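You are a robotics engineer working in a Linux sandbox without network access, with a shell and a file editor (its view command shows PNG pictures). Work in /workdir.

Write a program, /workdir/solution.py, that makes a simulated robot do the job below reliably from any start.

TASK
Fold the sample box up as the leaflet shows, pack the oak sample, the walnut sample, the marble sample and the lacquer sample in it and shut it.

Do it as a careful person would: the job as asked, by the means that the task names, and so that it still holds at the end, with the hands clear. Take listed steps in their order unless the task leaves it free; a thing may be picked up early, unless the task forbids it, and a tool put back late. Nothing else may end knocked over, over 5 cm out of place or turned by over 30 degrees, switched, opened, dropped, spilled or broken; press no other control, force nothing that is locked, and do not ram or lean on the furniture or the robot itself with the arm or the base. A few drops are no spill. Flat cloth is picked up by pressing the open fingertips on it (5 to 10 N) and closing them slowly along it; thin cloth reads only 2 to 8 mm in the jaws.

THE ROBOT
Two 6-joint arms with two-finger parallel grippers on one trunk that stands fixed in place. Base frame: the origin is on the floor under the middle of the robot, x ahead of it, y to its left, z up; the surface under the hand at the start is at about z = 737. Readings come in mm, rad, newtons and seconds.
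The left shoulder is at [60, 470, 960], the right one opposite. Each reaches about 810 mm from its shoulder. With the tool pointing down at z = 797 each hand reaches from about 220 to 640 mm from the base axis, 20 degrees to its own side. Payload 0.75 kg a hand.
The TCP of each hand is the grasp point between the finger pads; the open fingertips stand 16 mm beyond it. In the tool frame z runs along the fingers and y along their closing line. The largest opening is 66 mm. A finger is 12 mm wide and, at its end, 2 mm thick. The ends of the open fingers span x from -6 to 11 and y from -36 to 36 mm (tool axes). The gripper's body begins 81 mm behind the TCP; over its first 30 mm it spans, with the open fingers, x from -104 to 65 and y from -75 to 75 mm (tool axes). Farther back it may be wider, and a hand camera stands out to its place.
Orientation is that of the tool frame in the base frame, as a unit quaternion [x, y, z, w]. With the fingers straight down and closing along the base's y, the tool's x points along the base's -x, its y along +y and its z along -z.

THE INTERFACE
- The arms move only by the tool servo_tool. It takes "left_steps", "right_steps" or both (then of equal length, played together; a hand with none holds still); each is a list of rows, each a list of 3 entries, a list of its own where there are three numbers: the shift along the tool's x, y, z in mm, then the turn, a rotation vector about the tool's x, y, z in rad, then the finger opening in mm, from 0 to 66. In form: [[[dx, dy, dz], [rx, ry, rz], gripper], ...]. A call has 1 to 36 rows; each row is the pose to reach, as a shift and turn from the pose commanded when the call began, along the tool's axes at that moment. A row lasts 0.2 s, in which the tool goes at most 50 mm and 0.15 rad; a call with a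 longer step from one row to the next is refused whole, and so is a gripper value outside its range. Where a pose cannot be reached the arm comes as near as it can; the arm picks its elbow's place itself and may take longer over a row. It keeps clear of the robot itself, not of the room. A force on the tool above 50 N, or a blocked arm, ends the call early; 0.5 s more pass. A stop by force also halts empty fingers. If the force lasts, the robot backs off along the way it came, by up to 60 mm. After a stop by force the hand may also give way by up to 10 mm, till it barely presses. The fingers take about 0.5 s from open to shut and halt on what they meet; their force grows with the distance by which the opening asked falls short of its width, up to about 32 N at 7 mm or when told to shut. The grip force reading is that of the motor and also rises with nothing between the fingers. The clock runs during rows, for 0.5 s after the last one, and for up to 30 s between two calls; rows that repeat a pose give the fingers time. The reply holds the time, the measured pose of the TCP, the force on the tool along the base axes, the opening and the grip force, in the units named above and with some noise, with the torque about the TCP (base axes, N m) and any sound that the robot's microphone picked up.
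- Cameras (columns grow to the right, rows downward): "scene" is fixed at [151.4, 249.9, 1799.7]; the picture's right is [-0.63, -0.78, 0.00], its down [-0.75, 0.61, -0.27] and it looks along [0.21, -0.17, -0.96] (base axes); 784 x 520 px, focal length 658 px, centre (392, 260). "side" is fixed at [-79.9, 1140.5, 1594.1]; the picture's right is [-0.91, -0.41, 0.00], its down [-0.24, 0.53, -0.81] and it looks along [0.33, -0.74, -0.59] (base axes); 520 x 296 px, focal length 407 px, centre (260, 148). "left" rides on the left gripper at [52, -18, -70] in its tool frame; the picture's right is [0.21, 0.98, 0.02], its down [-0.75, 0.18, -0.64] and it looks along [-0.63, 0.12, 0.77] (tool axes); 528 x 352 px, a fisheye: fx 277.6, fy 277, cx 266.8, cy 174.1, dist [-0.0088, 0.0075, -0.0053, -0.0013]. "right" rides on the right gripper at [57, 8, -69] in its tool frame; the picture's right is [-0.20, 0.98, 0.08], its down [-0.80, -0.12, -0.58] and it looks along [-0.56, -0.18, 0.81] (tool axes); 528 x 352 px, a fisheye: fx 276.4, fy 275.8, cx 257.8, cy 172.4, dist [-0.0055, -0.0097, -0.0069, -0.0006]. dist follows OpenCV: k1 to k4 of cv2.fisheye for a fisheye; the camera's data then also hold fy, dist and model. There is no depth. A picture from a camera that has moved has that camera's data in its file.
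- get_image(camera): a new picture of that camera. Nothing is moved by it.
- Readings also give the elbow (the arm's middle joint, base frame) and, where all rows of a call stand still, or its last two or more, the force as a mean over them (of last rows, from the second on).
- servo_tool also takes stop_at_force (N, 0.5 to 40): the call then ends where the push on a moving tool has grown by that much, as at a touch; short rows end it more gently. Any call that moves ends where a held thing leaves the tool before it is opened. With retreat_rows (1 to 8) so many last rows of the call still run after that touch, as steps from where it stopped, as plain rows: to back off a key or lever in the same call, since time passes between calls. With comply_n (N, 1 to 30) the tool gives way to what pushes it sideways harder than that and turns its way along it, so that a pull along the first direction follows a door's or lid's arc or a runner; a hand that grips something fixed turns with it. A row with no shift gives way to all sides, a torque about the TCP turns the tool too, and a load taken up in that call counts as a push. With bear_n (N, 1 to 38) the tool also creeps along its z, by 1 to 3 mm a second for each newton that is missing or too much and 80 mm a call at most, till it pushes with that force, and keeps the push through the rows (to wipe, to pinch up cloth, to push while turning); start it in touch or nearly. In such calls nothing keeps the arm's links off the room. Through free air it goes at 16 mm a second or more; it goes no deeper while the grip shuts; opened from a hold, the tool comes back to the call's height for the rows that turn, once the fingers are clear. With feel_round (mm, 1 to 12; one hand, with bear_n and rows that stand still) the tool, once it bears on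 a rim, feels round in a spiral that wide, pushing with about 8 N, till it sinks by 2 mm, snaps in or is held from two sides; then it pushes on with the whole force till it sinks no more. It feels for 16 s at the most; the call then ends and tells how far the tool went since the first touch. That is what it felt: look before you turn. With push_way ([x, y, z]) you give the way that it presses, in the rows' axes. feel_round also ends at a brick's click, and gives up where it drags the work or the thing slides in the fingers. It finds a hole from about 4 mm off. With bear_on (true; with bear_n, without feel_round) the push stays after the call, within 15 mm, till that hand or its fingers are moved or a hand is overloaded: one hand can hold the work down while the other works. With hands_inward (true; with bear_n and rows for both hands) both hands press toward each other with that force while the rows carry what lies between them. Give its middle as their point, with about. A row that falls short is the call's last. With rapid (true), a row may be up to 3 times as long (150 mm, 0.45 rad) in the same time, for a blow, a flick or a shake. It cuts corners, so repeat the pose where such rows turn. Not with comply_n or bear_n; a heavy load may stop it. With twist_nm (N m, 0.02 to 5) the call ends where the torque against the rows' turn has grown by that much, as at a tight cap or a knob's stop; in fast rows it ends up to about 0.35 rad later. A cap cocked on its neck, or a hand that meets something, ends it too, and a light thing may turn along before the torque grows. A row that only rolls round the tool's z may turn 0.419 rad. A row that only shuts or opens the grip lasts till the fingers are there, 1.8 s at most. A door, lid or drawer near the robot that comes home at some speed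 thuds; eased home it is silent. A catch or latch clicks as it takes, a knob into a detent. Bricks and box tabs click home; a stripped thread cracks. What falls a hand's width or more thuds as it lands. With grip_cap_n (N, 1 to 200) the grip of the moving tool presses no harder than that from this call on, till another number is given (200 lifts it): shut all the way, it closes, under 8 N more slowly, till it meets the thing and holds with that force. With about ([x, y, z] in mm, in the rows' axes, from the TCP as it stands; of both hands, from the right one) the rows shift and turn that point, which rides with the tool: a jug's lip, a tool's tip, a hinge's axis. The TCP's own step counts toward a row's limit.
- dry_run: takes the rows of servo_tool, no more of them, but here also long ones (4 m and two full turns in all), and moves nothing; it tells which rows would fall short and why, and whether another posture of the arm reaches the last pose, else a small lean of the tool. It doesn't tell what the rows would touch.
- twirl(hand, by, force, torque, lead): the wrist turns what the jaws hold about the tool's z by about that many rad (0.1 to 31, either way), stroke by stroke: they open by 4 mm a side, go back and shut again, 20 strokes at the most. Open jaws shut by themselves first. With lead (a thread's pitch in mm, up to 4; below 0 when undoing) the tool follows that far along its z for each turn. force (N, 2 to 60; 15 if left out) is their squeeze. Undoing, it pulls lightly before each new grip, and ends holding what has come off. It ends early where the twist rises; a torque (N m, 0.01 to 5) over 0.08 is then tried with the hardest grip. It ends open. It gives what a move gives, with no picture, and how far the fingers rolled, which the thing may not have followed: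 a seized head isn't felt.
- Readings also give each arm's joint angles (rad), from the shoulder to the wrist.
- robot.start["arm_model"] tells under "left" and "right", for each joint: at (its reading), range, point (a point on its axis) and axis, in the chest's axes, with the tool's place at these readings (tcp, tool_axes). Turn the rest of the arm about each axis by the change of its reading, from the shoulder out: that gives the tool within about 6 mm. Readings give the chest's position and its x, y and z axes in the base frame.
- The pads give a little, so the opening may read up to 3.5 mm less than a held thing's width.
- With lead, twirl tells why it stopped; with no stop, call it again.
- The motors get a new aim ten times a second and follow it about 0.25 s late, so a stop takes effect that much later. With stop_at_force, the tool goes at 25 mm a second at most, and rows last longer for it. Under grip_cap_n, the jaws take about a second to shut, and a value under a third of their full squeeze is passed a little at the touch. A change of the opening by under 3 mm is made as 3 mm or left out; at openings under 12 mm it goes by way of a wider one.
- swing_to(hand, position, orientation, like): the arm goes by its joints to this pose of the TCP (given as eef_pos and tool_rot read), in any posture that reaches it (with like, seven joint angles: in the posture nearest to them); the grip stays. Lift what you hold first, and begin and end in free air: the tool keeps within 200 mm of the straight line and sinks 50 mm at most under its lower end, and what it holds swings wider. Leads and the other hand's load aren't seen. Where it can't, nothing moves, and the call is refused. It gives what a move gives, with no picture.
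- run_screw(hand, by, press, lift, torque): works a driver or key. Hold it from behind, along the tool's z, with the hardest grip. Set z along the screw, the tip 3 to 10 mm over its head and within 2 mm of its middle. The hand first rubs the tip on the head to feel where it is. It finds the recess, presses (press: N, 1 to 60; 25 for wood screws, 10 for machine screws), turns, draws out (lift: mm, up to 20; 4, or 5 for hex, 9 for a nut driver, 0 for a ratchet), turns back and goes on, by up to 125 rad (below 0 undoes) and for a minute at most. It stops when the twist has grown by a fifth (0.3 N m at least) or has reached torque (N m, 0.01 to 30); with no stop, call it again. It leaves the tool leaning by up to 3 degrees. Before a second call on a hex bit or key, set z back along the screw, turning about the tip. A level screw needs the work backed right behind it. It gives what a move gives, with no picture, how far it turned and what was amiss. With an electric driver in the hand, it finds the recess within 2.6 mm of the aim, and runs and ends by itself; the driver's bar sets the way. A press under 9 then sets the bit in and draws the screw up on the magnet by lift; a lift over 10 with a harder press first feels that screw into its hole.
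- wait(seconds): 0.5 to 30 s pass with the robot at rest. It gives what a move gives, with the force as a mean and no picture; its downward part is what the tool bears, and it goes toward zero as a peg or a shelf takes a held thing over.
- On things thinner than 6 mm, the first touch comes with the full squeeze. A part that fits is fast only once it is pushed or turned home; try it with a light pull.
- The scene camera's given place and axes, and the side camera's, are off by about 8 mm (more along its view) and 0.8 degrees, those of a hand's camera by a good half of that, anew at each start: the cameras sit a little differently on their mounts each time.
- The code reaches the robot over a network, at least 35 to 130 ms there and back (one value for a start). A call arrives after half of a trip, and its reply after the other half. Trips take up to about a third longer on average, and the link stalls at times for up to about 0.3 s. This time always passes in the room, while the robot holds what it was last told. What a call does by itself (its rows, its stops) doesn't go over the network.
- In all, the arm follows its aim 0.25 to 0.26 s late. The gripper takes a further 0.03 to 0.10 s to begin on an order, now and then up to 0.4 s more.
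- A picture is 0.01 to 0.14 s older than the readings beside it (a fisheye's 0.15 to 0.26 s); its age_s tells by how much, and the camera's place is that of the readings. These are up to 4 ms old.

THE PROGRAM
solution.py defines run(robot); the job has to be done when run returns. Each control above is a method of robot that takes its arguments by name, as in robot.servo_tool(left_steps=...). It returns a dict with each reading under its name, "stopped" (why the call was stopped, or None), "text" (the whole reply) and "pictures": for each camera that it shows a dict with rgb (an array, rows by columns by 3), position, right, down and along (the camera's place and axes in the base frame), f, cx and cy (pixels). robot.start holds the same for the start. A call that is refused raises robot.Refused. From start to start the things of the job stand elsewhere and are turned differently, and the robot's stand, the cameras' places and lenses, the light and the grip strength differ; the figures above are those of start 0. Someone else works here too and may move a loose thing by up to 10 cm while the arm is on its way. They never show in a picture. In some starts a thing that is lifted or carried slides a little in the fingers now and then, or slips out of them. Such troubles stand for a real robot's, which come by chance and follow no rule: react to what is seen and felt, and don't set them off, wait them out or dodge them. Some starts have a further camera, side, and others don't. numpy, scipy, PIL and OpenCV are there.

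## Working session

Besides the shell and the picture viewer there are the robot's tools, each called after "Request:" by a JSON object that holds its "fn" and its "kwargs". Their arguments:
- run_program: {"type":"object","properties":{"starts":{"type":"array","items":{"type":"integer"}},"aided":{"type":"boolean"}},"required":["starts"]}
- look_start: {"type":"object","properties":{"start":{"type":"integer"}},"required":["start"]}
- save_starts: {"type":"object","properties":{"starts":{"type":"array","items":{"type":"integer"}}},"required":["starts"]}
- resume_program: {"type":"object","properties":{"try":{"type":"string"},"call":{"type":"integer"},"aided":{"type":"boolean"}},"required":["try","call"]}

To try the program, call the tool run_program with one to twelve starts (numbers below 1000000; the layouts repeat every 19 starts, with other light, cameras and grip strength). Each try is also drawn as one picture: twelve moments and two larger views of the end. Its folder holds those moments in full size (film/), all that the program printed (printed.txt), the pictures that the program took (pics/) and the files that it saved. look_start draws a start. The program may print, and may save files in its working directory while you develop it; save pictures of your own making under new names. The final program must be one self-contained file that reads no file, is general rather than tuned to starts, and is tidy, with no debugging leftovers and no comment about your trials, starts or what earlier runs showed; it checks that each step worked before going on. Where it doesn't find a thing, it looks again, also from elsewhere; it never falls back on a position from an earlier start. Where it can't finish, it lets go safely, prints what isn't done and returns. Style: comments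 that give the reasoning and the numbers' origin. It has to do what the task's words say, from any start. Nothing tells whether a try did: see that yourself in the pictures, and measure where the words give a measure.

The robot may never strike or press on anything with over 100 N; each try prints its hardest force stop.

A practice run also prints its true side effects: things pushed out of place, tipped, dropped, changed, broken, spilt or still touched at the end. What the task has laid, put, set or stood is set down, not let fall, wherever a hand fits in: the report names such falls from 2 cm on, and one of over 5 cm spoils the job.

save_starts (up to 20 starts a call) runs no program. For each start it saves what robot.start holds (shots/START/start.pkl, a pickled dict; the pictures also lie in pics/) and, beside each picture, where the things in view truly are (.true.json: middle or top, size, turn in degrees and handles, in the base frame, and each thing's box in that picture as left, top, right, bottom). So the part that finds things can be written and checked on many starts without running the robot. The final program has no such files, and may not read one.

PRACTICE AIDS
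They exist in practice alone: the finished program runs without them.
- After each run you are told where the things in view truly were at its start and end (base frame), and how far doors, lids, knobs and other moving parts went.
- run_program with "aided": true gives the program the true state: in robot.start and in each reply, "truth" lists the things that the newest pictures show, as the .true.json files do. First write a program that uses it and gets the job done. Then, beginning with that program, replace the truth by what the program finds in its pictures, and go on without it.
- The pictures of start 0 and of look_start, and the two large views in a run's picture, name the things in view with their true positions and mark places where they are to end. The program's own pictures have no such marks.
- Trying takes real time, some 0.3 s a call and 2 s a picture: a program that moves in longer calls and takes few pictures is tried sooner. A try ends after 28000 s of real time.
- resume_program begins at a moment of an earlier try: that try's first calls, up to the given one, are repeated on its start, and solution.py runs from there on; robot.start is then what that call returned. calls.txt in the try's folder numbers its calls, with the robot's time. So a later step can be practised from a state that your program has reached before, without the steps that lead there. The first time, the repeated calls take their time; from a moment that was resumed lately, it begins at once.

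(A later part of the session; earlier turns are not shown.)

```bash
cd /workdir && cat src/f_pack.py
```

```text
# ---------------------------------------------------------------- making room and packing

# Where the box is worked on: first well within the left hand's reach, then within the
# right's (about 590 mm from a shoulder at this height). `borne` are the points of the box
# frame that have to be `inset` mm within the table's edge: where fingers press and samples lie.
# `clear` outlines where fingers go low beside the blank: at the sides, then in front.
Place = namedtuple("Place", "x y yaw borne clear inset", defaults=[8])
LEFT_PLACE = Place(404, 76, 0, mirrored([(40, -60), (95, 0), (95, 60), (10, 200)]), mirrored([(160, -70), (160, 70)]))
RIGHT_PLACE = Place(392, -35, 0, mirrored([(10, -140), (60, -60), (60, 87), (10, 300)]),
                    mirrored([(30, -300), (45, -180)]))
# The middle of the blank's area, and the area's mean distance from there.
DRAG_MIDDLE, DRAG_RADIUS = vec(0, 68, 0), 160


def take_stock(bench):
    """Find the blank, the table, the leaflet's stand and the samples."""
    for arm in bench.rig.arms:
        bench.rest(arm)
    views = [bench.picture()] + [bench.view_from(arm, vec(330, 250 * arm.side, 1170),
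                                                 vec(420, 150 * arm.side, TABLE_Z)) for arm in bench.rig.arms]
    for view in views:
        view.learn_colours(WORK_AREA.at_height(TABLE_Z))
    search_blank(views, bench.blank, range(-180, 180, 4))
    # Views from different heights and rolls tell the joints' errors apart.
    views = bench.survey([(250, 330, 0), (70, 380, -80), (-100, 330, -130),
                          (-280, 380, 0), (-100, 300, 80), (70, 280, 130)])
    scene = bench.picture()
    if place_fixed_camera(scene, bench.blank):
        bench.scene_camera = scene.p, scene.R
        scene.develop()
        views.append(scene)
    bench.table = Table(views, bench.blank)
    bench.rig.obstacles = bench.table.obstacles
    found = spot_samples(views, bench.table, bench.blank, SAMPLE_AREA)
    bench.samples = name_samples(found, list(SAMPLE_COLOURS))
    for name in SAMPLE_COLOURS:
        if name not in bench.samples:
            sight_sample(bench, name)


def view_over(bench, place, height, roll=0):
    """A picture from straight over a place; the right hand takes it unless the left is much nearer."""
    arm = min(bench.rig.arms, key=lambda arm: norm(arm.shoulder - place) + 50 * arm.side)
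    if bench.holder:
        bench.let_go()
    bench.rest(bench.rig.other(arm))
    return bench.view_from(arm, place + UP * height, place, roll)


def around(place, reach):
    return Grid(place[:2] - reach, place[:2] + reach + 1, 1.5)


def likely_places(bench, name):
    """Where a sample may lie: where it last was, else what more and more pictures of table and card suggest."""
    def finds():
        for arm in bench.rig.arms:
            bench.rest(arm)
        views = []
        for y in (None, -300, -50, 150, 400):
            views.append(bench.picture() if y is None else view_over(bench, vec(430, y, TABLE_Z), 390))
            yield spot_samples(views, bench.table, bench.blank, SAMPLE_AREA)
        for place in bench.blank.to_base([(0, y, 0) for y in (0, -70, 200)]):
            yield spot_on_card(view_over(bench, place, 250), bench.blank, around(place, 150))

    if name in bench.samples:
        yield bench.samples[name].p
    known = {other: sample.p for other, sample in {**bench.samples, **bench.packed}.items() if other != name}
    ruled_out = list(known.values())
    for found in finds():
        found = name_samples([sample for sample in found if all(norm(sample.p - p) > 30 for p in ruled_out)],
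                             [other for other in SAMPLE_COLOURS if other not in known])
        if name in found:
            ruled_out.append(found[name].p)
            yield found[name].p


def respot(bench, name, view, place):
    """Update a sample from a close view of a place; tells how far from there it lies."""
    found = (spot_samples([view], bench.table, bench.blank, around(place, 75))
             + spot_on_card(view, bench.blank, around(place, 75)))
    found = [sample for sample in found if norm(sample.p - place) < 35]
    if not found:
        DEV.log("respot failed", name, place)  # DEV
        return np.inf
    bench.samples[name] = found[0]
    DEV.sample(name, found[0], place)  # DEV
    return norm(found[0].p - place)


def sight_sample(bench, name):
    """See exactly where a sample lies now: it may have been moved, and from afar raised card can pass for it."""
    for place in likely_places(bench, name):
        for roll in (0, 60, -60):  # the fingers and the hand's shadow fall elsewhere each time
            if respot(bench, name, view_over(bench, place, 230, roll), place) < np.inf:
                return
    raise Setback(f"the {name} sample was not found")


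def working_place(bench, wanted):
    """The blank as near to a wanted place as the table and the leaflet's stand allow."""
    table, z = bench.table, bench.blank.place[2]
    borne, clear = (np.pad(points, [(0, 0), (0, 1)]) for points in (wanted.borne, wanted.clear))
    changes = sorted(product(range(-16, 81, 8), range(-24, 161, 8), range(-12, 45, 4)),
                     key=lambda change: norm(vec(*change) * [1.3 if change[0] > 0 else 3, 1, 2.5]))
    for change in changes:
        x, y, yaw = np.add(wanted[:3], change)
        blank = Blank((x, y, z), yaw)
        if all(table.read(distances, blank.to_base(points)).min() >= least for distances, points, least in (
                (table.inside, borne, wanted.inset), (table.from_stand, RIM, 25), (table.from_stand, clear, 50))):
            return blank
    raise GiveUp("the table has no room for the blank within reach of both hands")


def pushes(bench, goal):
    """Pushes on the blank's edge, those that bring it nearest to `goal` first.

    A thing that drags on the table goes along the push and turns by the push's moment
    about its middle. If it is also pressed where it is pushed, it goes without turning,
    and the push may slant much more. Each push is a rim point's index, whether it
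    presses, and the blank's places on its way.
    """
    blank, table = bench.blank, bench.table
    rim, outward, _ = blank.rim()
    outline, samples = blank.to_box(rim[::3]), sample_balls(bench.samples.values())
    beside = table.read(beside_card(blank), rim + 14 * outward)
    raised = rim[:, 2] > blank.place[2] + CARD
    from_raised = cdist((rim + 7 * outward)[:, :2], rim[raised, :2]).min(axis=1, initial=np.inf)
    straight = norm(sum(np.roll(outward, k, axis=0) for k in (-1, 0, 1))) > 2.9

    def room(place):
        points = place.to_base(outline)
        return min(table.read(table.from_stand, points).min(), gap(np.pad(points, [(0, 0), (0, 1)]), samples),
                   table.read(table.inside, place.to_base(DRAG_MIDDLE)) - 70)

    def astray(place):
        # The edge toward the robot is the hardest to get at, so x counts most.
        off = (goal.to_base(DRAG_MIDDLE) - place.to_base(DRAG_MIDDLE)) * [2.5, 1, 0]
        return np.hypot(norm(off), np.radians(wrap(goal.yaw - place.yaw)) * DRAG_RADIUS)

    def finger_room(place, index):
        tip = place.to_base(RIM[index] + 8 * RIM_NORMAL[index])
        return min(table.read(table.inside, tip) - 8, tip[0] - PLATFORM_X - 30)

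    found, least_room = [], min(room(blank), 6)
    for index in np.flatnonzero(straight & (beside > 9) & (from_raised > 22))[::2]:
        for pressed, slant in [*product([False], (0, 14, -14)), *product([True], range(-60, 61, 15))]:
            motion = -rot_z(slant) @ RIM_NORMAL[index]
            if not pressed:
                motion = motion + np.cross(RIM[index] - DRAG_MIDDLE, motion) * UP / DRAG_RADIUS
            places, step = [blank], motion / norm(motion) * np.clip(astray(blank) / 9, 3, 15)
            while len(places) < 11 and finger_room(blank, index) > 0:
                place = places[-1].slid(step * [1, 1, 0], np.degrees(step[2] / DRAG_RADIUS), DRAG_MIDDLE)
                if astray(place) > astray(places[-1]) or finger_room(place, index) < 0 or room(place) < least_room:
                    break
                places.append(place)
            gain = astray(blank) - astray(places[-1])
            if gain > 2:
                found.append((gain * (1 - abs(slant) / 300), index, pressed, places))
    return [entry[1:] for entry in sorted(found, key=lambda entry: -entry[0])]


def push_blank(bench, goal, jammed):
    """Push the blank toward `goal` with a finger's pad; tells whether any useful push was within reach.

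    Pressing alone would not do: the fingers may grip card no better than the table does.
    `jammed` collects the points of the rim where a push got stuck.
    """
    rig = bench.rig
    for index, pressed, places in pushes(bench, goal):
        if any(norm(RIM[index] - point) < 40 for point in jammed):
            continue

        def make(lean, flip):
            def at(place, off, z):
                edge, outward = RIM[index] * [1, 1, 0] + UP * z, RIM_NORMAL[index]
                if pressed:  # one tip on the card carries the other 1 mm over the table
                    on_top = edge + outward * (off - 22) + UP * CARD
                    return place.touch(on_top, bearing(outward), lean, -5, flip, 22, -1)
                return place.touch(edge + outward * off, bearing(outward), lean, -8, flip, OPEN, 1)

            return [at(places[0], 7, 10), at(places[0], 7, 0), *[at(place, 3 * pressed, 0) for place in places]]

        ways = [way for arm in rig.arms for way in rig.ways(
            arm, make, product((0, 15, -15, 30, -30, 42, -42), FLIPS), lambda lean, flip: 0.3 * abs(lean),
            bench.things() - [0, 0, 0, 8]) if not arm.digs_in(way.q, way.poses[3].p - way.poses[2].p)]
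        if ways:
            way = bench.alone("push the blank", ways)
            bench.reach(way, UP * 60)
            (bench.drag if pressed else bench.skim)(way.arm, way.poses[1:])
            DEV.state(bench, f"pushed {pressed} {RIM[index][:2].round()} to {places[-1].place[:2].round()} {places[-1].yaw:.0f}", way.arm)  # DEV
            misses = [norm(pose.p - way.arm.pose.p) for pose in way.poses[2:]]
            reached = places[np.argmin(misses)]
            if misses[-1] > 10:
                jammed.append(RIM[index])
                DEV.log("JAMMED", misses[-1])  # DEV
            bench.blank.place, bench.blank.yaw = reached.place, reached.yaw
            bench.leave(way.arm, UP * 70)
            bench.look(way.arm, 70)
            return True
    return False


def haul_box(bench, goal):
    """Draw the box to `goal` by a side wall; tells whether one stood within reach."""
    blank, rig = bench.blank, bench.rig

    def make(side, y, lean, flip):
        outward = PANELS[side].outward
        return [place.folded(blank.angle).pinch(side, 126 * cos_sin(outward) + (0, y), outward, lean, flip, 30)
                for place in (blank, goal)]

    options = list(product([side for side in SIDES if blank.angle[side] > 65], (0, 40, -40), LEANS, FLIPS))
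    ways = [way for arm in rig.arms for way in rig.ways(
        arm, make, options, lambda side, y, lean, flip: 0.05 * abs(y) + 0.3 * abs(lean), bench.things() - [0, 0, 0, 8])]
    if ways:
        way = bench.alone("draw the box along", ways)
        arm, (start, end) = way.arm, [opened(pose, 0) for pose in way.poses]
        bench.reach(way, UP * 45)
        rig.move(arm, [start], dwell=3, touching=True, grip_cap_n=200)
        # Lifted a little, the wall cannot press the floor on the table.
        rig.move(arm, [shifted(start, 3 * UP), shifted(end, 3 * UP), end], step=8, turn=0.05, touching=True)
        DEV.state(bench, "pushed by haul", arm)  # DEV
        rig.move(arm, way.poses[1:], dwell=3, touching=True)
        blank.place, blank.yaw = goal.place, goal.yaw
        bench.leave(arm, UP * 45)
        bench.look(arm, 70)
    return bool(ways)


def slide_box(bench, wanted, leeway):
    """Bring the box to a working place, unless it is within `leeway` mm of it."""
    blank, goal, jammed = bench.blank, working_place(bench, wanted), []

    def astray():
        return max(norm(goal.place - blank.place), 3 * abs(wrap(goal.yaw - blank.yaw)))

    for count in range(10):
        if astray() < (8 + count if count else leeway):
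            break
        DEV.log("goal", goal.place, goal.yaw)  # DEV
        clear_samples(bench, [wanted, RIGHT_PLACE])
        if not (haul_box(bench, goal) or push_blank(bench, goal, jammed)):
            break
    if astray() > 30:
        raise Setback("the blank does not get to its place")


def clear_samples(bench, stops):
    """Put aside the samples that lie where the blank will pass or the hands will work."""
    grid, places = WORK_AREA, [working_place(bench, stop) for stop in stops]
    rims = [place.folded(bench.blank.angle).rim()[0] for place in [bench.blank, *places]]
    swept = sum(filled(grid.uv(rim), grid.shape) for ends in zip(rims, rims[1:]) for rim in np.linspace(*ends, 12))
    for stop, place in zip(stops, places):
        cv2.fillConvexPoly(swept, grid.uv(place.to_base([(x, y, 0) for x, y in stop.clear])).astype(np.int32), 1)
    free = distance_map(swept)

    def in_the_way(name):
        # At first each gets a wide berth; later it is moved only if it lies well in the blank's way.
        return Table.read(free, sample_balls([bench.samples[name]])).min() < (1 if name in bench.put_aside else 26)

    for name in sorted(bench.samples, key=lambda name: bench.samples[name].p[1]):
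        if in_the_way(name):
            sight_sample(bench, name)
        if in_the_way(name):
            # The raised lid will be in the left hand's way, so the right hand's places go first.
            bring(bench, name, lambda: (spare_places(bench, name, free, [bench.rig.right])
                                        or spare_places(bench, name, free, [bench.rig.left])))
        bench.put_aside.add(name)


def spare_places(bench, name, free, arms):
    """Places for a sample that all `arms` reach, the handiest first; `free` maps the room there is."""
    table, sample = bench.table, bench.samples[name]
    others = sample_balls([other for other in bench.samples.values() if other is not sample])
    places = []
    for p in WORK_AREA.at_height(table.z)[::2, ::2][((free > 28) & (table.inside > 36)
                                                     & (table.from_stand > 65))[::2, ::2]]:
        far = max(norm((arm.shoulder - p)[:2]) for arm in arms)
        if p[0] > PLATFORM_X + 60 and 250 < far < 695:
            # Lengthwise toward the shoulder, a leaning hand can take it from farther off.
            place = sample._replace(p=p, yaw=bearing(sum(arm.shoulder - p for arm in arms)) + 90)
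            jaws = np.column_stack([sample_points(place, [(-36, 0, 5), (36, 0, 5)]), (12, 12)])
            room = gap(np.vstack([sample_balls([place]), jaws]), others)
            cramped = max(36 - table.read(free, sample_balls([place])).min(), 0)
            if room > 8 and cramped < 18:
                places.append((0.1 * norm(p - sample.p) + 0.5 * max(far - 560, 0)
                               + 0.3 * max(p[1], 0) - min(room, 16) + 0.3 * cramped ** 2, place))
    return [place for _, place in sorted(places, key=lambda entry: entry[0])[:120:4]]


def carry_ways(bench, name, goal):
    """Ways to take a sample by its long sides and to put it down at `goal`."""
    blank, start, walls = bench.blank, bench.samples[name], bench.blank.balls()
    others = [other for other in (*bench.samples.values(), *bench.packed.values()) if other is not start]
    along, inward = level(start.yaw + 90), min([arm.shoulder - start.p for arm in bench.rig.arms], key=norm)
    # Close to the robot, it is taken nearer to its outer end.
    off, leans = np.clip((PLATFORM_X + 58 - start.p[0]) / 2, 0, 14) * np.sign(along[0]), (0, 12, -12, 24, -24, 36, -36)
    if norm(inward[:2]) > 695 and norm(goal.p - blank.place) > 90:
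        # Leaning too low for the box, a hand gets 730 mm from its shoulder and can fetch it by its near end.
        off, leans = np.clip(norm(inward[:2]) - 710, 0, 22) * np.sign(along @ inward), (*leans, 43, -43, 50, -50)

    def make(lean, tilt, flip, half_turns):
        def at(p, part, width):
            yaw = start.yaw + part * (wrap(2 * (goal.yaw - start.yaw)) / 2 + 180 * half_turns)
            return Blank(p, yaw).touch(vec(0, off, 2 + OPEN / 2 * np.radians(abs(tilt))), 0, lean, tilt, flip, width)

        return [at(start.p + UP * 35, 0, OPEN), at(start.p, 0, OPEN),
                *[at(p, part, start.size[0]) for p, part in zip(places, parts)], at(goal.p, 1, start.size[0] + 6)]

    # It goes straight or else round the raised lid, and is turned on the last stretch.
    behind = min(blank.to_box(start.p)[1], 330)
    for detour in [[]] + [blank.to_base([(x, behind, 0), (x, 40, 0)]) for x in (-165, 165) if behind > 60]:
        corners = [start.p, *detour, goal.p]
        stretches = [np.linspace(a, b, int(norm(b - a) / 30) + 4) for a, b in zip(corners, corners[1:])]
        places = np.vstack(stretches)
        parts = np.r_[np.zeros(len(places) - len(stretches[-1])), np.linspace(0, 1, len(stretches[-1]))]
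        # It is carried low, just over the other samples, and higher only to clear the walls.
        near_wall = cdist(places[:, :2], walls[walls[:, 2] < start.p[2] + 55, :2]).min(axis=1, initial=np.inf) < 70
        places[:, 2] = start.p[2] + np.where(near_wall, 62, 30)
        if gap(np.column_stack([places + UP * 42, np.full(len(places), 45)]), walls) > 0:
            ways = [way for arm in bench.rig.arms for way in bench.rig.ways(
                arm, make, product(leans, (0, 10, -10), FLIPS, (0, 1, -1)),
                lambda lean, tilt, flip, half_turns: 0.25 * abs(lean) + 1.5 * abs(tilt) + 2 * abs(half_turns),
                np.vstack([walls, sample_balls(others)]) - [0, 0, 0, 6])]
            if ways:
                return ways
    return []


def carry(bench, name, goal, ways):
    rig = bench.rig
    way = bench.alone(f"carry the {name} sample", ways)
    arm = way.arm
    bench.reach(way, UP * 30)
    from_above = bench.samples[name]
    if respot(bench, name, bench.picture(arm), from_above.p) > 15:
        raise Setback(f"the {name} sample has moved")
    if bench.samples[name].score < min(from_above.score, 0.78):  # partly hidden from here
        bench.samples[name] = from_above
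    ways = [other for other in carry_ways(bench, name, goal)
            if other.arm is arm and abs(other.q - way.q).max() < 0.5]
    _, down, *carried, put = rig.best(ways, f"take the {name} sample").poses
    rig.move(arm, [shifted(down, UP * 26)], step=15)
    rig.settle(arm)
    # Far out, the calibration may be 6 mm off in height, so the hand feels for the table.
    rig.move(arm, [down], step=6, touching=True)
    arm.push = -7 * UP
    rig.move(arm, [shifted(down, -3 * UP)], dwell=1)
    DEV.state(bench, "down", arm)  # DEV
    arm.push, rise = np.zeros(3), arm.pose.p[2] + 2 - down.p[2]
    if rise > 10:
        raise Setback(f"a finger came down on the {name} sample")
    down = shifted(down, UP * rise)
    rig.move(arm, [down], touching=True)
    rig.move(arm, [opened(down, 33)], dwell=4, touching=True, grip_cap_n=200)
    put = shifted(put, put.R[:, 0] * ((arm.pose.p - down.p) @ down.R[:, 0]))
    DEV.state(bench, "gripped", arm)  # DEV
    width = arm.width
    if not 38 < width < 56:
        raise Setback(f"the {name} sample was not gripped")
    try:
        for stretch in (carried[:1], carried[1:], carried[-1:], [put]):
            rig.move(arm, [opened(pose, 0) for pose in stretch], step=12, touching=stretch[0] is put)
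            if arm.width < width - 10:
                raise Setback(f"the {name} sample slipped out of the fingers")
    except Setback:
        if arm.width >= width - 10:  # still held, so it goes back to where it lay
            rig.move(arm, [opened(carried[0]._replace(p=vec(*carried[0].p[:2], arm.goal.p[2])), 0),
                           opened(down, 0)], step=12, touching=True)
        raise
    DEV.state(bench, "put", arm)  # DEV
    rig.move(arm, [opened(put, width + 9)], dwell=3, touching=True)
    bench.samples[name] = goal
    bench.leave(arm, UP * 65)
    DEV.sample(name, goal, goal.p)  # DEV


def carry_to_any(bench, name, goals):
    """Carry a sample to the first goal that a hand can take it to; tells whether there was one."""
    for goal in goals:
        ways = carry_ways(bench, name, goal)
        if ways:
            carry(bench, name, goal, ways)
            return True
    return False


def bring(bench, name, goals):
    """Carry a sample to one of `goals()`.

    If no hand can, it is put where the nearer hand gets a better hold of it, and if that
    does not help, it is passed to the other hand: beside the blank, or else on it.
    """
    near, far = sorted(bench.rig.arms, key=lambda arm: norm(arm.shoulder - bench.samples[name].p))
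    for arms in ([near], [near, far], [far], []):
        if carry_to_any(bench, name, goals()):
            return
        rooms = [beside_card(bench.blank), within_card(bench.blank)][:len(arms)]
        places = [place for free in rooms for place in spare_places(bench, name, free, arms)]
        if not carry_to_any(bench, name, places) and arms == [near]:
            steer_sample(bench, name, near)
        sight_sample(bench, name)
    raise Setback(f"no hand can carry the {name} sample")


def steer_sample(bench, name, arm):
    """Push a sample that lies too far off, or too near the robot, to where it can be gripped.

    A hand gets to such places only if it leans, and in a grip it can lean only along the
    sample. Pushed at one end, off its middle, the sample goes in a curve: it turns by the
    push's offset over the square of its half diagonal, some 5 degrees in 9 mm.
    """
    table, sample = bench.table, bench.samples[name]
    others = np.vstack([bench.blank.balls(),
                        sample_balls([other for other in bench.samples.values() if other is not sample])])
    from_blank = beside_card(bench.blank)

    def curve(end, side):
        places = [sample]
        for _ in range(8):
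            places.append(sample._replace(p=sample_points(places[-1], (0, -9 * end, 0)),
                                          yaw=places[-1].yaw - 5 * end * side))
        return places

    def make(end, side, lean, flip):
        # The hand tilts so that the other fingertip passes over the sample.
        def at(place, off=0, z=6):
            return Blank(place.p, place.yaw).touch(vec(14 * side, (sample.size[1] / 2 + off) * end, z),
                                                   90 * end, lean, -25, flip, 44, 1)

        return [at(sample, 9, 26), at(sample, 9), *map(at, curve(end, side))]

    def cost(end, side, lean, flip):
        places = curve(end, side)
        balls = sample_balls(places[4:])
        room = min(gap(balls, others), table.read(table.inside, balls).min(),
                   *[table.read(distances, balls).min() - 16 for distances in (table.from_stand, from_blank)])
        return norm((places[-1].p[:2] - (380, 230 * arm.side)) * (3, 1)) + 0.2 * abs(lean) + 4 * max(-room, 0)

    ways = bench.rig.ways(arm, make, product((1, -1), (1, -1), range(-52, 53, 13), FLIPS), cost, others - [0, 0, 0, 6])
    if ways:
        way = bench.alone(f"push the {name} sample", ways)
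        bench.reach(way, -50 * way.poses[0].R[:, 2])
        bench.rig.move(arm, way.poses[1:], step=6, touching=True)
        DEV.state(bench, "steered", arm)  # DEV
        bench.samples[name] = curve(*way.option[:2])[-1]
        bench.leave(arm, 15 * UP - 50 * arm.goal.R[:, 2])


FLAP_LINE = -72  # in the box frame, 2 mm behind where the flap comes down


def pack(bench, name):
    """Put a sample on the box's floor, clear of where the flap and the wings come down."""
    blank = bench.blank

    def slots():
        # The front row goes midway between the back row and the flap.
        packed, free = [blank.to_box(other.p) - (0, other.size[1] / 2, 0) for other in bench.packed.values()], []
        for x in (33, -33):
            fronts = [y for other_x, y, _ in packed if other_x * x > 0]
            if len(fronts) < 2:
                free.append((x, (fronts[0] + FLAP_LINE) / 2 if fronts else 39, CARD))
        return [bench.samples[name]._replace(p=blank.to_base(place), yaw=blank.yaw)
                for place in sorted(free, key=lambda place: -place[1])]

    def stowed():
        sight_sample(bench, name)
        sample = bench.samples[name]
        corners = sample_points(sample, vec(*product((-0.5, 0.5), (-0.5, 0.5), [0])) * sample.size)
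        ys = blank.to_box(corners)[:, 1]
        return (any(norm(sample.p - slot.p) < 12 for slot in slots()) and abs(wrap(2 * (sample.yaw - blank.yaw))) < 30
                and ys.min() > (FLAP_LINE if ys.mean() < 0 else -2))  # the front row needs 70 mm

    if not stowed():
        bring(bench, name, slots)
        if not stowed():
            raise Setback(f"the {name} sample does not lie in its place in the box")
    bench.packed[name] = bench.samples.pop(name)
```

View /workdir/runs/159_start5026/film/11_1165s.png

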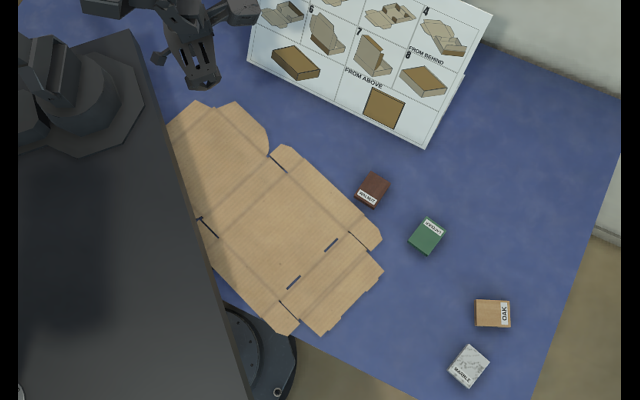

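```bash
cd /workdir && wc -l src/*.py && cat src/f_pack.py
```

```text
   538 src/a_core.py
   496 src/b_vision.py
   174 src/c_table.py
   300 src/d_bench.py
   599 src/e_fold.py
   482 src/f_pack.py
    70 src/g_run.py
    95 src/z_dev.py
  2754 total


# ---------------------------------------------------------------- making room and packing

# Where the box is worked on: first well within the left hand's reach, then within the
# right's (about 590 mm from a shoulder at this height). `borne` are the points of the box
# frame that have to be `inset` mm within the table's edge: where fingers press and samples lie.
# `clear` outlines where fingers go low beside the blank: at the sides, then in front.
Place = namedtuple("Place", "x y yaw borne clear inset", defaults=[8])
LEFT_PLACE = Place(404, 76, 0, mirrored([(40, -60), (95, 0), (95, 60), (10, 200)]), mirrored([(160, -70), (160, 70)]))
RIGHT_PLACE = Place(392, -35, 0, mirrored([(10, -140), (60, -60), (60, 87), (10, 300)]),
                    mirrored([(30, -300), (45, -180)]))
# The middle of the blank's area, and the area's mean distance from there.
DRAG_MIDDLE, DRAG_RADIUS = vec(0, 68, 0), 160


def take_stock(bench):
    """Find the blank, the table, the leaflet's stand and the samples."""
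    for arm in bench.rig.arms:
        bench.rest(arm)
    views = [bench.picture()] + [bench.view_from(arm, vec(330, 250 * arm.side, 1170),
                                                 vec(420, 150 * arm.side, TABLE_Z)) for arm in bench.rig.arms]
    for view in views:
        view.learn_colours(WORK_AREA.at_height(TABLE_Z))
    search_blank(views, bench.blank, range(-180, 180, 4))
    # Views from different heights and rolls tell the joints' errors apart.
    views = bench.survey([(250, 330, 0), (70, 380, -80), (-100, 330, -130),
                          (-280, 380, 0), (-100, 300, 80), (70, 280, 130)])
    scene = bench.picture()
    if place_fixed_camera(scene, bench.blank):
        bench.scene_camera = scene.p, scene.R
        scene.develop()
        views.append(scene)
    bench.table = Table(views, bench.blank)
    bench.rig.obstacles = bench.table.obstacles
    found = spot_samples(views, bench.table, bench.blank, SAMPLE_AREA)
    bench.samples = name_samples(found, list(SAMPLE_COLOURS))
    for name in SAMPLE_COLOURS:
        if name not in bench.samples:
            sight_sample(bench, name)


def view_over(bench, place, height, roll=0):
    """A picture from straight over a place; the right hand takes it unless the left is much nearer."""
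    arm = min(bench.rig.arms, key=lambda arm: norm(arm.shoulder - place) + 50 * arm.side)
    if bench.holder:
        bench.let_go()
    bench.rest(bench.rig.other(arm))
    return bench.view_from(arm, place + UP * height, place, roll)


def around(place, reach):
    return Grid(place[:2] - reach, place[:2] + reach + 1, 1.5)


def likely_places(bench, name):
    """Where a sample may lie: where it last was, else what more and more pictures of table and card suggest."""
    def finds():
        for arm in bench.rig.arms:
            bench.rest(arm)
        views = []
        for y in (None, -300, -50, 150, 400):
            views.append(bench.picture() if y is None else view_over(bench, vec(430, y, TABLE_Z), 390))
            yield spot_samples(views, bench.table, bench.blank, SAMPLE_AREA)
        for place in bench.blank.to_base([(0, y, 0) for y in (0, -70, 200)]):
            yield spot_on_card(view_over(bench, place, 250), bench.blank, around(place, 150))

    if name in bench.samples:
        yield bench.samples[name].p
    known = {other: sample.p for other, sample in {**bench.samples, **bench.packed}.items() if other != name}
    ruled_out = list(known.values())
    for found in finds():
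        found = name_samples([sample for sample in found if all(norm(sample.p - p) > 30 for p in ruled_out)],
                             [other for other in SAMPLE_COLOURS if other not in known])
        if name in found:
            ruled_out.append(found[name].p)
            yield found[name].p


def respot(bench, name, view, place):
    """Update a sample from a close view of a place; tells how far from there it lies."""
    found = (spot_samples([view], bench.table, bench.blank, around(place, 75))
             + spot_on_card(view, bench.blank, around(place, 75)))
    found = [sample for sample in found if norm(sample.p - place) < 35]
    if not found:
        DEV.log("respot failed", name, place)  # DEV
        return np.inf
    bench.samples[name] = found[0]
    DEV.sample(name, found[0], place)  # DEV
    return norm(found[0].p - place)


def sight_sample(bench, name):
    """See exactly where a sample lies now: it may have been moved, and from afar raised card can pass for it."""
    for place in likely_places(bench, name):
        for roll in (0, 60, -60):  # the fingers and the hand's shadow fall elsewhere each time
            if respot(bench, name, view_over(bench, place, 230, roll), place) < np.inf:
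                return
    raise Setback(f"the {name} sample was not found")


def working_place(bench, wanted):
    """The blank as near to a wanted place as the table and the leaflet's stand allow."""
    table, z = bench.table, bench.blank.place[2]
    borne, clear = (np.pad(points, [(0, 0), (0, 1)]) for points in (wanted.borne, wanted.clear))
    changes = sorted(product(range(-16, 81, 8), range(-24, 161, 8), range(-12, 45, 4)),
                     key=lambda change: norm(vec(*change) * [1.3 if change[0] > 0 else 3, 1, 2.5]))
    for change in changes:
        x, y, yaw = np.add(wanted[:3], change)
        blank = Blank((x, y, z), yaw)
        if all(table.read(distances, blank.to_base(points)).min() >= least for distances, points, least in (
                (table.inside, borne, wanted.inset), (table.from_stand, RIM, 25), (table.from_stand, clear, 50))):
            return blank
    raise GiveUp("the table has no room for the blank within reach of both hands")


def pushes(bench, goal):
    """Pushes on the blank's edge, those that bring it nearest to `goal` first.

    A thing that drags on the table goes along the push and turns by the push's moment
    about its middle. If it is also pressed where it is pushed, it goes without turning,
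    and the push may slant much more. Each push is a rim point's index, whether it
    presses, and the blank's places on its way.
    """
    blank, table = bench.blank, bench.table
    rim, outward, _ = blank.rim()
    outline, samples = blank.to_box(rim[::3]), sample_balls(bench.samples.values())
    beside = table.read(beside_card(blank), rim + 14 * outward)
    raised = rim[:, 2] > blank.place[2] + CARD
    from_raised = cdist((rim + 7 * outward)[:, :2], rim[raised, :2]).min(axis=1, initial=np.inf)
    straight = norm(sum(np.roll(outward, k, axis=0) for k in (-1, 0, 1))) > 2.9

    def room(place):
        points = place.to_base(outline)
        return min(table.read(table.from_stand, points).min(), gap(np.pad(points, [(0, 0), (0, 1)]), samples),
                   table.read(table.inside, place.to_base(DRAG_MIDDLE)) - 70)

    def astray(place):
        # The edge toward the robot is the hardest to get at, so x counts most.
        off = (goal.to_base(DRAG_MIDDLE) - place.to_base(DRAG_MIDDLE)) * [2.5, 1, 0]
        return np.hypot(norm(off), np.radians(wrap(goal.yaw - place.yaw)) * DRAG_RADIUS)

    def finger_room(place, index):
        tip = place.to_base(RIM[index] + 8 * RIM_NORMAL[index])
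        return min(table.read(table.inside, tip) - 8, tip[0] - PLATFORM_X - 30)

    found, least_room = [], min(room(blank), 6)
    for index in np.flatnonzero(straight & (beside > 9) & (from_raised > 22))[::2]:
        for pressed, slant in [*product([False], (0, 14, -14)), *product([True], range(-60, 61, 15))]:
            motion = -rot_z(slant) @ RIM_NORMAL[index]
            if not pressed:
                motion = motion + np.cross(RIM[index] - DRAG_MIDDLE, motion) * UP / DRAG_RADIUS
            places, step = [blank], motion / norm(motion) * np.clip(astray(blank) / 9, 3, 15)
            while len(places) < 11 and finger_room(blank, index) > 0:
                place = places[-1].slid(step * [1, 1, 0], np.degrees(step[2] / DRAG_RADIUS), DRAG_MIDDLE)
                if astray(place) > astray(places[-1]) or finger_room(place, index) < 0 or room(place) < least_room:
                    break
                places.append(place)
            gain = astray(blank) - astray(places[-1])
            if gain > 2:
                found.append((gain * (1 - abs(slant) / 300), index, pressed, places))
    return [entry[1:] for entry in sorted(found, key=lambda entry: -entry[0])]


def push_blank(bench, goal, jammed):
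    """Push the blank toward `goal` with a finger's pad; tells whether any useful push was within reach.

    Pressing alone would not do: the fingers may grip card no better than the table does.
    `jammed` collects the points of the rim where a push got stuck.
    """
    rig = bench.rig
    for index, pressed, places in pushes(bench, goal):
        if any(norm(RIM[index] - point) < 40 for point in jammed):
            continue

        def make(lean, flip):
            def at(place, off, z):
                edge, outward = RIM[index] * [1, 1, 0] + UP * z, RIM_NORMAL[index]
                if pressed:  # one tip on the card carries the other 1 mm over the table
                    on_top = edge + outward * (off - 22) + UP * CARD
                    return place.touch(on_top, bearing(outward), lean, -5, flip, 22, -1)
                return place.touch(edge + outward * off, bearing(outward), lean, -8, flip, OPEN, 1)

            return [at(places[0], 7, 10), at(places[0], 7, 0), *[at(place, 3 * pressed, 0) for place in places]]

        ways = [way for arm in rig.arms for way in rig.ways(
            arm, make, product((0, 15, -15, 30, -30, 42, -42), FLIPS), lambda lean, flip: 0.3 * abs(lean),
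            bench.things() - [0, 0, 0, 8]) if not arm.digs_in(way.q, way.poses[3].p - way.poses[2].p)]
        if ways:
            way = bench.alone("push the blank", ways)
            bench.reach(way, UP * 60)
            (bench.drag if pressed else bench.skim)(way.arm, way.poses[1:])
            DEV.state(bench, f"pushed {pressed} {RIM[index][:2].round()} to {places[-1].place[:2].round()} {places[-1].yaw:.0f}", way.arm)  # DEV
            misses = [norm(pose.p - way.arm.pose.p) for pose in way.poses[2:]]
            reached = places[np.argmin(misses)]
            if misses[-1] > 10:
                jammed.append(RIM[index])
                DEV.log("JAMMED", misses[-1])  # DEV
            bench.blank.place, bench.blank.yaw = reached.place, reached.yaw
            bench.leave(way.arm, UP * 70)
            bench.look(way.arm, 70)
            return True
    return False


def haul_box(bench, goal):
    """Draw the box to `goal` by a side wall; tells whether one stood within reach."""
    blank, rig = bench.blank, bench.rig

    def make(side, y, lean, flip):
        outward = PANELS[side].outward
        return [place.folded(blank.angle).pinch(side, 126 * cos_sin(outward) + (0, y), outward, lean, flip, 30)
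                for place in (blank, goal)]

    options = list(product([side for side in SIDES if blank.angle[side] > 65], (0, 40, -40), LEANS, FLIPS))
    ways = [way for arm in rig.arms for way in rig.ways(
        arm, make, options, lambda side, y, lean, flip: 0.05 * abs(y) + 0.3 * abs(lean), bench.things() - [0, 0, 0, 8])]
    if ways:
        way = bench.alone("draw the box along", ways)
        arm, (start, end) = way.arm, [opened(pose, 0) for pose in way.poses]
        bench.reach(way, UP * 45)
        rig.move(arm, [start], dwell=3, touching=True, grip_cap_n=200)
        # Lifted a little, the wall cannot press the floor on the table.
        rig.move(arm, [shifted(start, 3 * UP), shifted(end, 3 * UP), end], step=8, turn=0.05, touching=True)
        DEV.state(bench, "pushed by haul", arm)  # DEV
        rig.move(arm, way.poses[1:], dwell=3, touching=True)
        blank.place, blank.yaw = goal.place, goal.yaw
        bench.leave(arm, UP * 45)
        bench.look(arm, 70)
    return bool(ways)


def slide_box(bench, wanted, leeway):
    """Bring the box to a working place, unless it is within `leeway` mm of it."""
    blank, goal, jammed = bench.blank, working_place(bench, wanted), []

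    def astray():
        return max(norm(goal.place - blank.place), 3 * abs(wrap(goal.yaw - blank.yaw)))

    for count in range(10):
        if astray() < (8 + count if count else leeway):
            break
        DEV.log("goal", goal.place, goal.yaw)  # DEV
        clear_samples(bench, [wanted, RIGHT_PLACE])
        if not (haul_box(bench, goal) or push_blank(bench, goal, jammed)):
            break
    if astray() > 30:
        raise Setback("the blank does not get to its place")


def clear_samples(bench, stops):
    """Put aside the samples that lie where the blank will pass or the hands will work."""
    grid, places = WORK_AREA, [working_place(bench, stop) for stop in stops]
    rims = [place.folded(bench.blank.angle).rim()[0] for place in [bench.blank, *places]]
    swept = sum(filled(grid.uv(rim), grid.shape) for ends in zip(rims, rims[1:]) for rim in np.linspace(*ends, 12))
    for stop, place in zip(stops, places):
        cv2.fillConvexPoly(swept, grid.uv(place.to_base([(x, y, 0) for x, y in stop.clear])).astype(np.int32), 1)
    free = distance_map(swept)

    def in_the_way(name):
        # At first each gets a wide berth; later it is moved only if it lies well in the blank's way.
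        return Table.read(free, sample_balls([bench.samples[name]])).min() < (1 if name in bench.put_aside else 26)

    for name in sorted(bench.samples, key=lambda name: bench.samples[name].p[1]):
        if in_the_way(name):
            sight_sample(bench, name)
        if in_the_way(name):
            # The raised lid will be in the left hand's way, so the right hand's places go first.
            bring(bench, name, lambda: (spare_places(bench, name, free, [bench.rig.right])
                                        or spare_places(bench, name, free, [bench.rig.left])))
        bench.put_aside.add(name)


def spare_places(bench, name, free, arms):
    """Places for a sample that all `arms` reach, the handiest first; `free` maps the room there is."""
    table, sample = bench.table, bench.samples[name]
    others = sample_balls([other for other in bench.samples.values() if other is not sample])
    places = []
    for p in WORK_AREA.at_height(table.z)[::2, ::2][((free > 28) & (table.inside > 36)
                                                     & (table.from_stand > 65))[::2, ::2]]:
        far = max(norm((arm.shoulder - p)[:2]) for arm in arms)
        if p[0] > PLATFORM_X + 60 and 250 < far < 695:
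            # Lengthwise toward the shoulder, a leaning hand can take it from farther off.
            place = sample._replace(p=p, yaw=bearing(sum(arm.shoulder - p for arm in arms)) + 90)
            jaws = np.column_stack([sample_points(place, [(-36, 0, 5), (36, 0, 5)]), (12, 12)])
            room = gap(np.vstack([sample_balls([place]), jaws]), others)
            cramped = max(36 - table.read(free, sample_balls([place])).min(), 0)
            if room > 8 and cramped < 18:
                places.append((0.1 * norm(p - sample.p) + 0.5 * max(far - 560, 0)
                               + 0.3 * max(p[1], 0) - min(room, 16) + 0.3 * cramped ** 2, place))
    return [place for _, place in sorted(places, key=lambda entry: entry[0])[:120:4]]


def carry_ways(bench, name, goal):
    """Ways to take a sample by its long sides and to put it down at `goal`."""
    blank, start, walls = bench.blank, bench.samples[name], bench.blank.balls()
    others = [other for other in (*bench.samples.values(), *bench.packed.values()) if other is not start]
    along, inward = level(start.yaw + 90), min([arm.shoulder - start.p for arm in bench.rig.arms], key=norm)
    # Close to the robot, it is taken nearer to its outer end.
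    off, leans = np.clip((PLATFORM_X + 58 - start.p[0]) / 2, 0, 14) * np.sign(along[0]), (0, 12, -12, 24, -24, 36, -36)
    if norm(inward[:2]) > 695 and norm(goal.p - blank.place) > 90:
        # Leaning too low for the box, a hand gets 730 mm from its shoulder and can fetch it by its near end.
        off, leans = np.clip(norm(inward[:2]) - 710, 0, 22) * np.sign(along @ inward), (*leans, 43, -43, 50, -50)

    def make(lean, tilt, flip, half_turns):
        def at(p, part, width):
            yaw = start.yaw + part * (wrap(2 * (goal.yaw - start.yaw)) / 2 + 180 * half_turns)
            return Blank(p, yaw).touch(vec(0, off, 2 + OPEN / 2 * np.radians(abs(tilt))), 0, lean, tilt, flip, width)

        return [at(start.p + UP * 35, 0, OPEN), at(start.p, 0, OPEN),
                *[at(p, part, start.size[0]) for p, part in zip(places, parts)], at(goal.p, 1, start.size[0] + 6)]

    # It goes straight or else round the raised lid, and is turned on the last stretch.
    behind = min(blank.to_box(start.p)[1], 330)
    for detour in [[]] + [blank.to_base([(x, behind, 0), (x, 40, 0)]) for x in (-165, 165) if behind > 60]:
        corners = [start.p, *detour, goal.p]
        stretches = [np.linspace(a, b, int(norm(b - a) / 30) + 4) for a, b in zip(corners, corners[1:])]
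        places = np.vstack(stretches)
        parts = np.r_[np.zeros(len(places) - len(stretches[-1])), np.linspace(0, 1, len(stretches[-1]))]
        # It is carried low, just over the other samples, and higher only to clear the walls.
        near_wall = cdist(places[:, :2], walls[walls[:, 2] < start.p[2] + 55, :2]).min(axis=1, initial=np.inf) < 70
        places[:, 2] = start.p[2] + np.where(near_wall, 62, 30)
        if gap(np.column_stack([places + UP * 42, np.full(len(places), 45)]), walls) > 0:
            ways = [way for arm in bench.rig.arms for way in bench.rig.ways(
                arm, make, product(leans, (0, 10, -10), FLIPS, (0, 1, -1)),
                lambda lean, tilt, flip, half_turns: 0.25 * abs(lean) + 1.5 * abs(tilt) + 2 * abs(half_turns),
                np.vstack([walls, sample_balls(others)]) - [0, 0, 0, 6])]
            if ways:
                return ways
    return []


def carry(bench, name, goal, ways):
    rig = bench.rig
    way = bench.alone(f"carry the {name} sample", ways)
    arm = way.arm
    bench.reach(way, UP * 30)
    from_above = bench.samples[name]
    if respot(bench, name, bench.picture(arm), from_above.p) > 15:
        raise Setback(f"the {name} sample has moved")
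    if bench.samples[name].score < min(from_above.score, 0.78):  # partly hidden from here
        bench.samples[name] = from_above
    ways = [other for other in carry_ways(bench, name, goal)
            if other.arm is arm and abs(other.q - way.q).max() < 0.5]
    _, down, *carried, put = rig.best(ways, f"take the {name} sample").poses
    rig.move(arm, [shifted(down, UP * 26)], step=15)
    rig.settle(arm)
    # Far out, the calibration may be 6 mm off in height, so the hand feels for the table.
    rig.move(arm, [down], step=6, touching=True)
    arm.push = -7 * UP
    rig.move(arm, [shifted(down, -3 * UP)], dwell=1)
    DEV.state(bench, "down", arm)  # DEV
    arm.push, rise = np.zeros(3), arm.pose.p[2] + 2 - down.p[2]
    if rise > 10:
        raise Setback(f"a finger came down on the {name} sample")
    down = shifted(down, UP * rise)
    rig.move(arm, [down], touching=True)
    rig.move(arm, [opened(down, 33)], dwell=4, touching=True, grip_cap_n=200)
    put = shifted(put, put.R[:, 0] * ((arm.pose.p - down.p) @ down.R[:, 0]))
    DEV.state(bench, "gripped", arm)  # DEV
    width = arm.width
    if not 38 < width < 56:
        raise Setback(f"the {name} sample was not gripped")
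    try:
        for stretch in (carried[:1], carried[1:], carried[-1:], [put]):
            rig.move(arm, [opened(pose, 0) for pose in stretch], step=12, touching=stretch[0] is put)
            if arm.width < width - 10:
                raise Setback(f"the {name} sample slipped out of the fingers")
    except Setback:
        if arm.width >= width - 10:  # still held, so it goes back to where it lay
            rig.move(arm, [opened(carried[0]._replace(p=vec(*carried[0].p[:2], arm.goal.p[2])), 0),
                           opened(down, 0)], step=12, touching=True)
        raise
    DEV.state(bench, "put", arm)  # DEV
    rig.move(arm, [opened(put, width + 9)], dwell=3, touching=True)
    bench.samples[name] = goal
    bench.leave(arm, UP * 65)
    DEV.sample(name, goal, goal.p)  # DEV


def carry_to_any(bench, name, goals):
    """Carry a sample to the first goal that a hand can take it to; tells whether there was one."""
    for goal in goals:
        ways = carry_ways(bench, name, goal)
        if ways:
            carry(bench, name, goal, ways)
            return True
    return False


def bring(bench, name, goals):
    """Carry a sample to one of `goals()`.

    If no hand can, it is put where the nearer hand gets a better hold of it, and if that
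    does not help, it is passed to the other hand: beside the blank, or else on it.
    """
    near, far = sorted(bench.rig.arms, key=lambda arm: norm(arm.shoulder - bench.samples[name].p))
    for arms in ([near], [near, far], [far], []):
        if carry_to_any(bench, name, goals()):
            return
        rooms = [beside_card(bench.blank), within_card(bench.blank)][:len(arms)]
        places = [place for free in rooms for place in spare_places(bench, name, free, arms)]
        if not carry_to_any(bench, name, places) and arms == [near]:
            steer_sample(bench, name, near)
        sight_sample(bench, name)
    raise Setback(f"no hand can carry the {name} sample")


def steer_sample(bench, name, arm):
    """Push a sample that lies too far off, or too near the robot, to where it can be gripped.

    A hand gets to such places only if it leans, and in a grip it can lean only along the
    sample. Pushed at one end, off its middle, the sample goes in a curve: it turns by the
    push's offset over the square of its half diagonal, some 5 degrees in 9 mm.
    """
    table, sample = bench.table, bench.samples[name]
    others = np.vstack([bench.blank.balls(),
                        sample_balls([other for other in bench.samples.values() if other is not sample])])
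    from_blank = beside_card(bench.blank)

    def curve(end, side):
        places = [sample]
        for _ in range(8):
            places.append(sample._replace(p=sample_points(places[-1], (0, -9 * end, 0)),
                                          yaw=places[-1].yaw - 5 * end * side))
        return places

    def make(end, side, lean, flip):
        # The hand tilts so that the other fingertip passes over the sample.
        def at(place, off=0, z=6):
            return Blank(place.p, place.yaw).touch(vec(14 * side, (sample.size[1] / 2 + off) * end, z),
                                                   90 * end, lean, -25, flip, 44, 1)

        return [at(sample, 9, 26), at(sample, 9), *map(at, curve(end, side))]

    def cost(end, side, lean, flip):
        places = curve(end, side)
        balls = sample_balls(places[4:])
        room = min(gap(balls, others), table.read(table.inside, balls).min(),
                   *[table.read(distances, balls).min() - 16 for distances in (table.from_stand, from_blank)])
        return norm((places[-1].p[:2] - (380, 230 * arm.side)) * (3, 1)) + 0.2 * abs(lean) + 4 * max(-room, 0)

    ways = bench.rig.ways(arm, make, product((1, -1), (1, -1), range(-52, 53, 13), FLIPS), cost, others - [0, 0, 0, 6])
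    if ways:
        way = bench.alone(f"push the {name} sample", ways)
        bench.reach(way, -50 * way.poses[0].R[:, 2])
        bench.rig.move(arm, way.poses[1:], step=6, touching=True)
        DEV.state(bench, "steered", arm)  # DEV
        bench.samples[name] = curve(*way.option[:2])[-1]
        bench.leave(arm, 15 * UP - 50 * arm.goal.R[:, 2])


FLAP_LINE = -72  # in the box frame, 2 mm behind where the flap comes down


def pack(bench, name):
    """Put a sample on the box's floor, clear of where the flap and the wings come down."""
    blank = bench.blank

    def slots():
        # The front row goes midway between the back row and the flap.
        packed, free = [blank.to_box(other.p) - (0, other.size[1] / 2, 0) for other in bench.packed.values()], []
        for x in (33, -33):
            fronts = [y for other_x, y, _ in packed if other_x * x > 0]
            if len(fronts) < 2:
                free.append((x, (fronts[0] + FLAP_LINE) / 2 if fronts else 39, CARD))
        return [bench.samples[name]._replace(p=blank.to_base(place), yaw=blank.yaw)
                for place in sorted(free, key=lambda place: -place[1])]

    def stowed():
        sight_sample(bench, name)
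        sample = bench.samples[name]
        corners = sample_points(sample, vec(*product((-0.5, 0.5), (-0.5, 0.5), [0])) * sample.size)
        ys = blank.to_box(corners)[:, 1]
        return (any(norm(sample.p - slot.p) < 12 for slot in slots()) and abs(wrap(2 * (sample.yaw - blank.yaw))) < 30
                and ys.min() > (FLAP_LINE if ys.mean() < 0 else -2))  # the front row needs 70 mm

    if not stowed():
        bring(bench, name, slots)
        if not stowed():
            raise Setback(f"the {name} sample does not lie in its place in the box")
    bench.packed[name] = bench.samples.pop(name)
```

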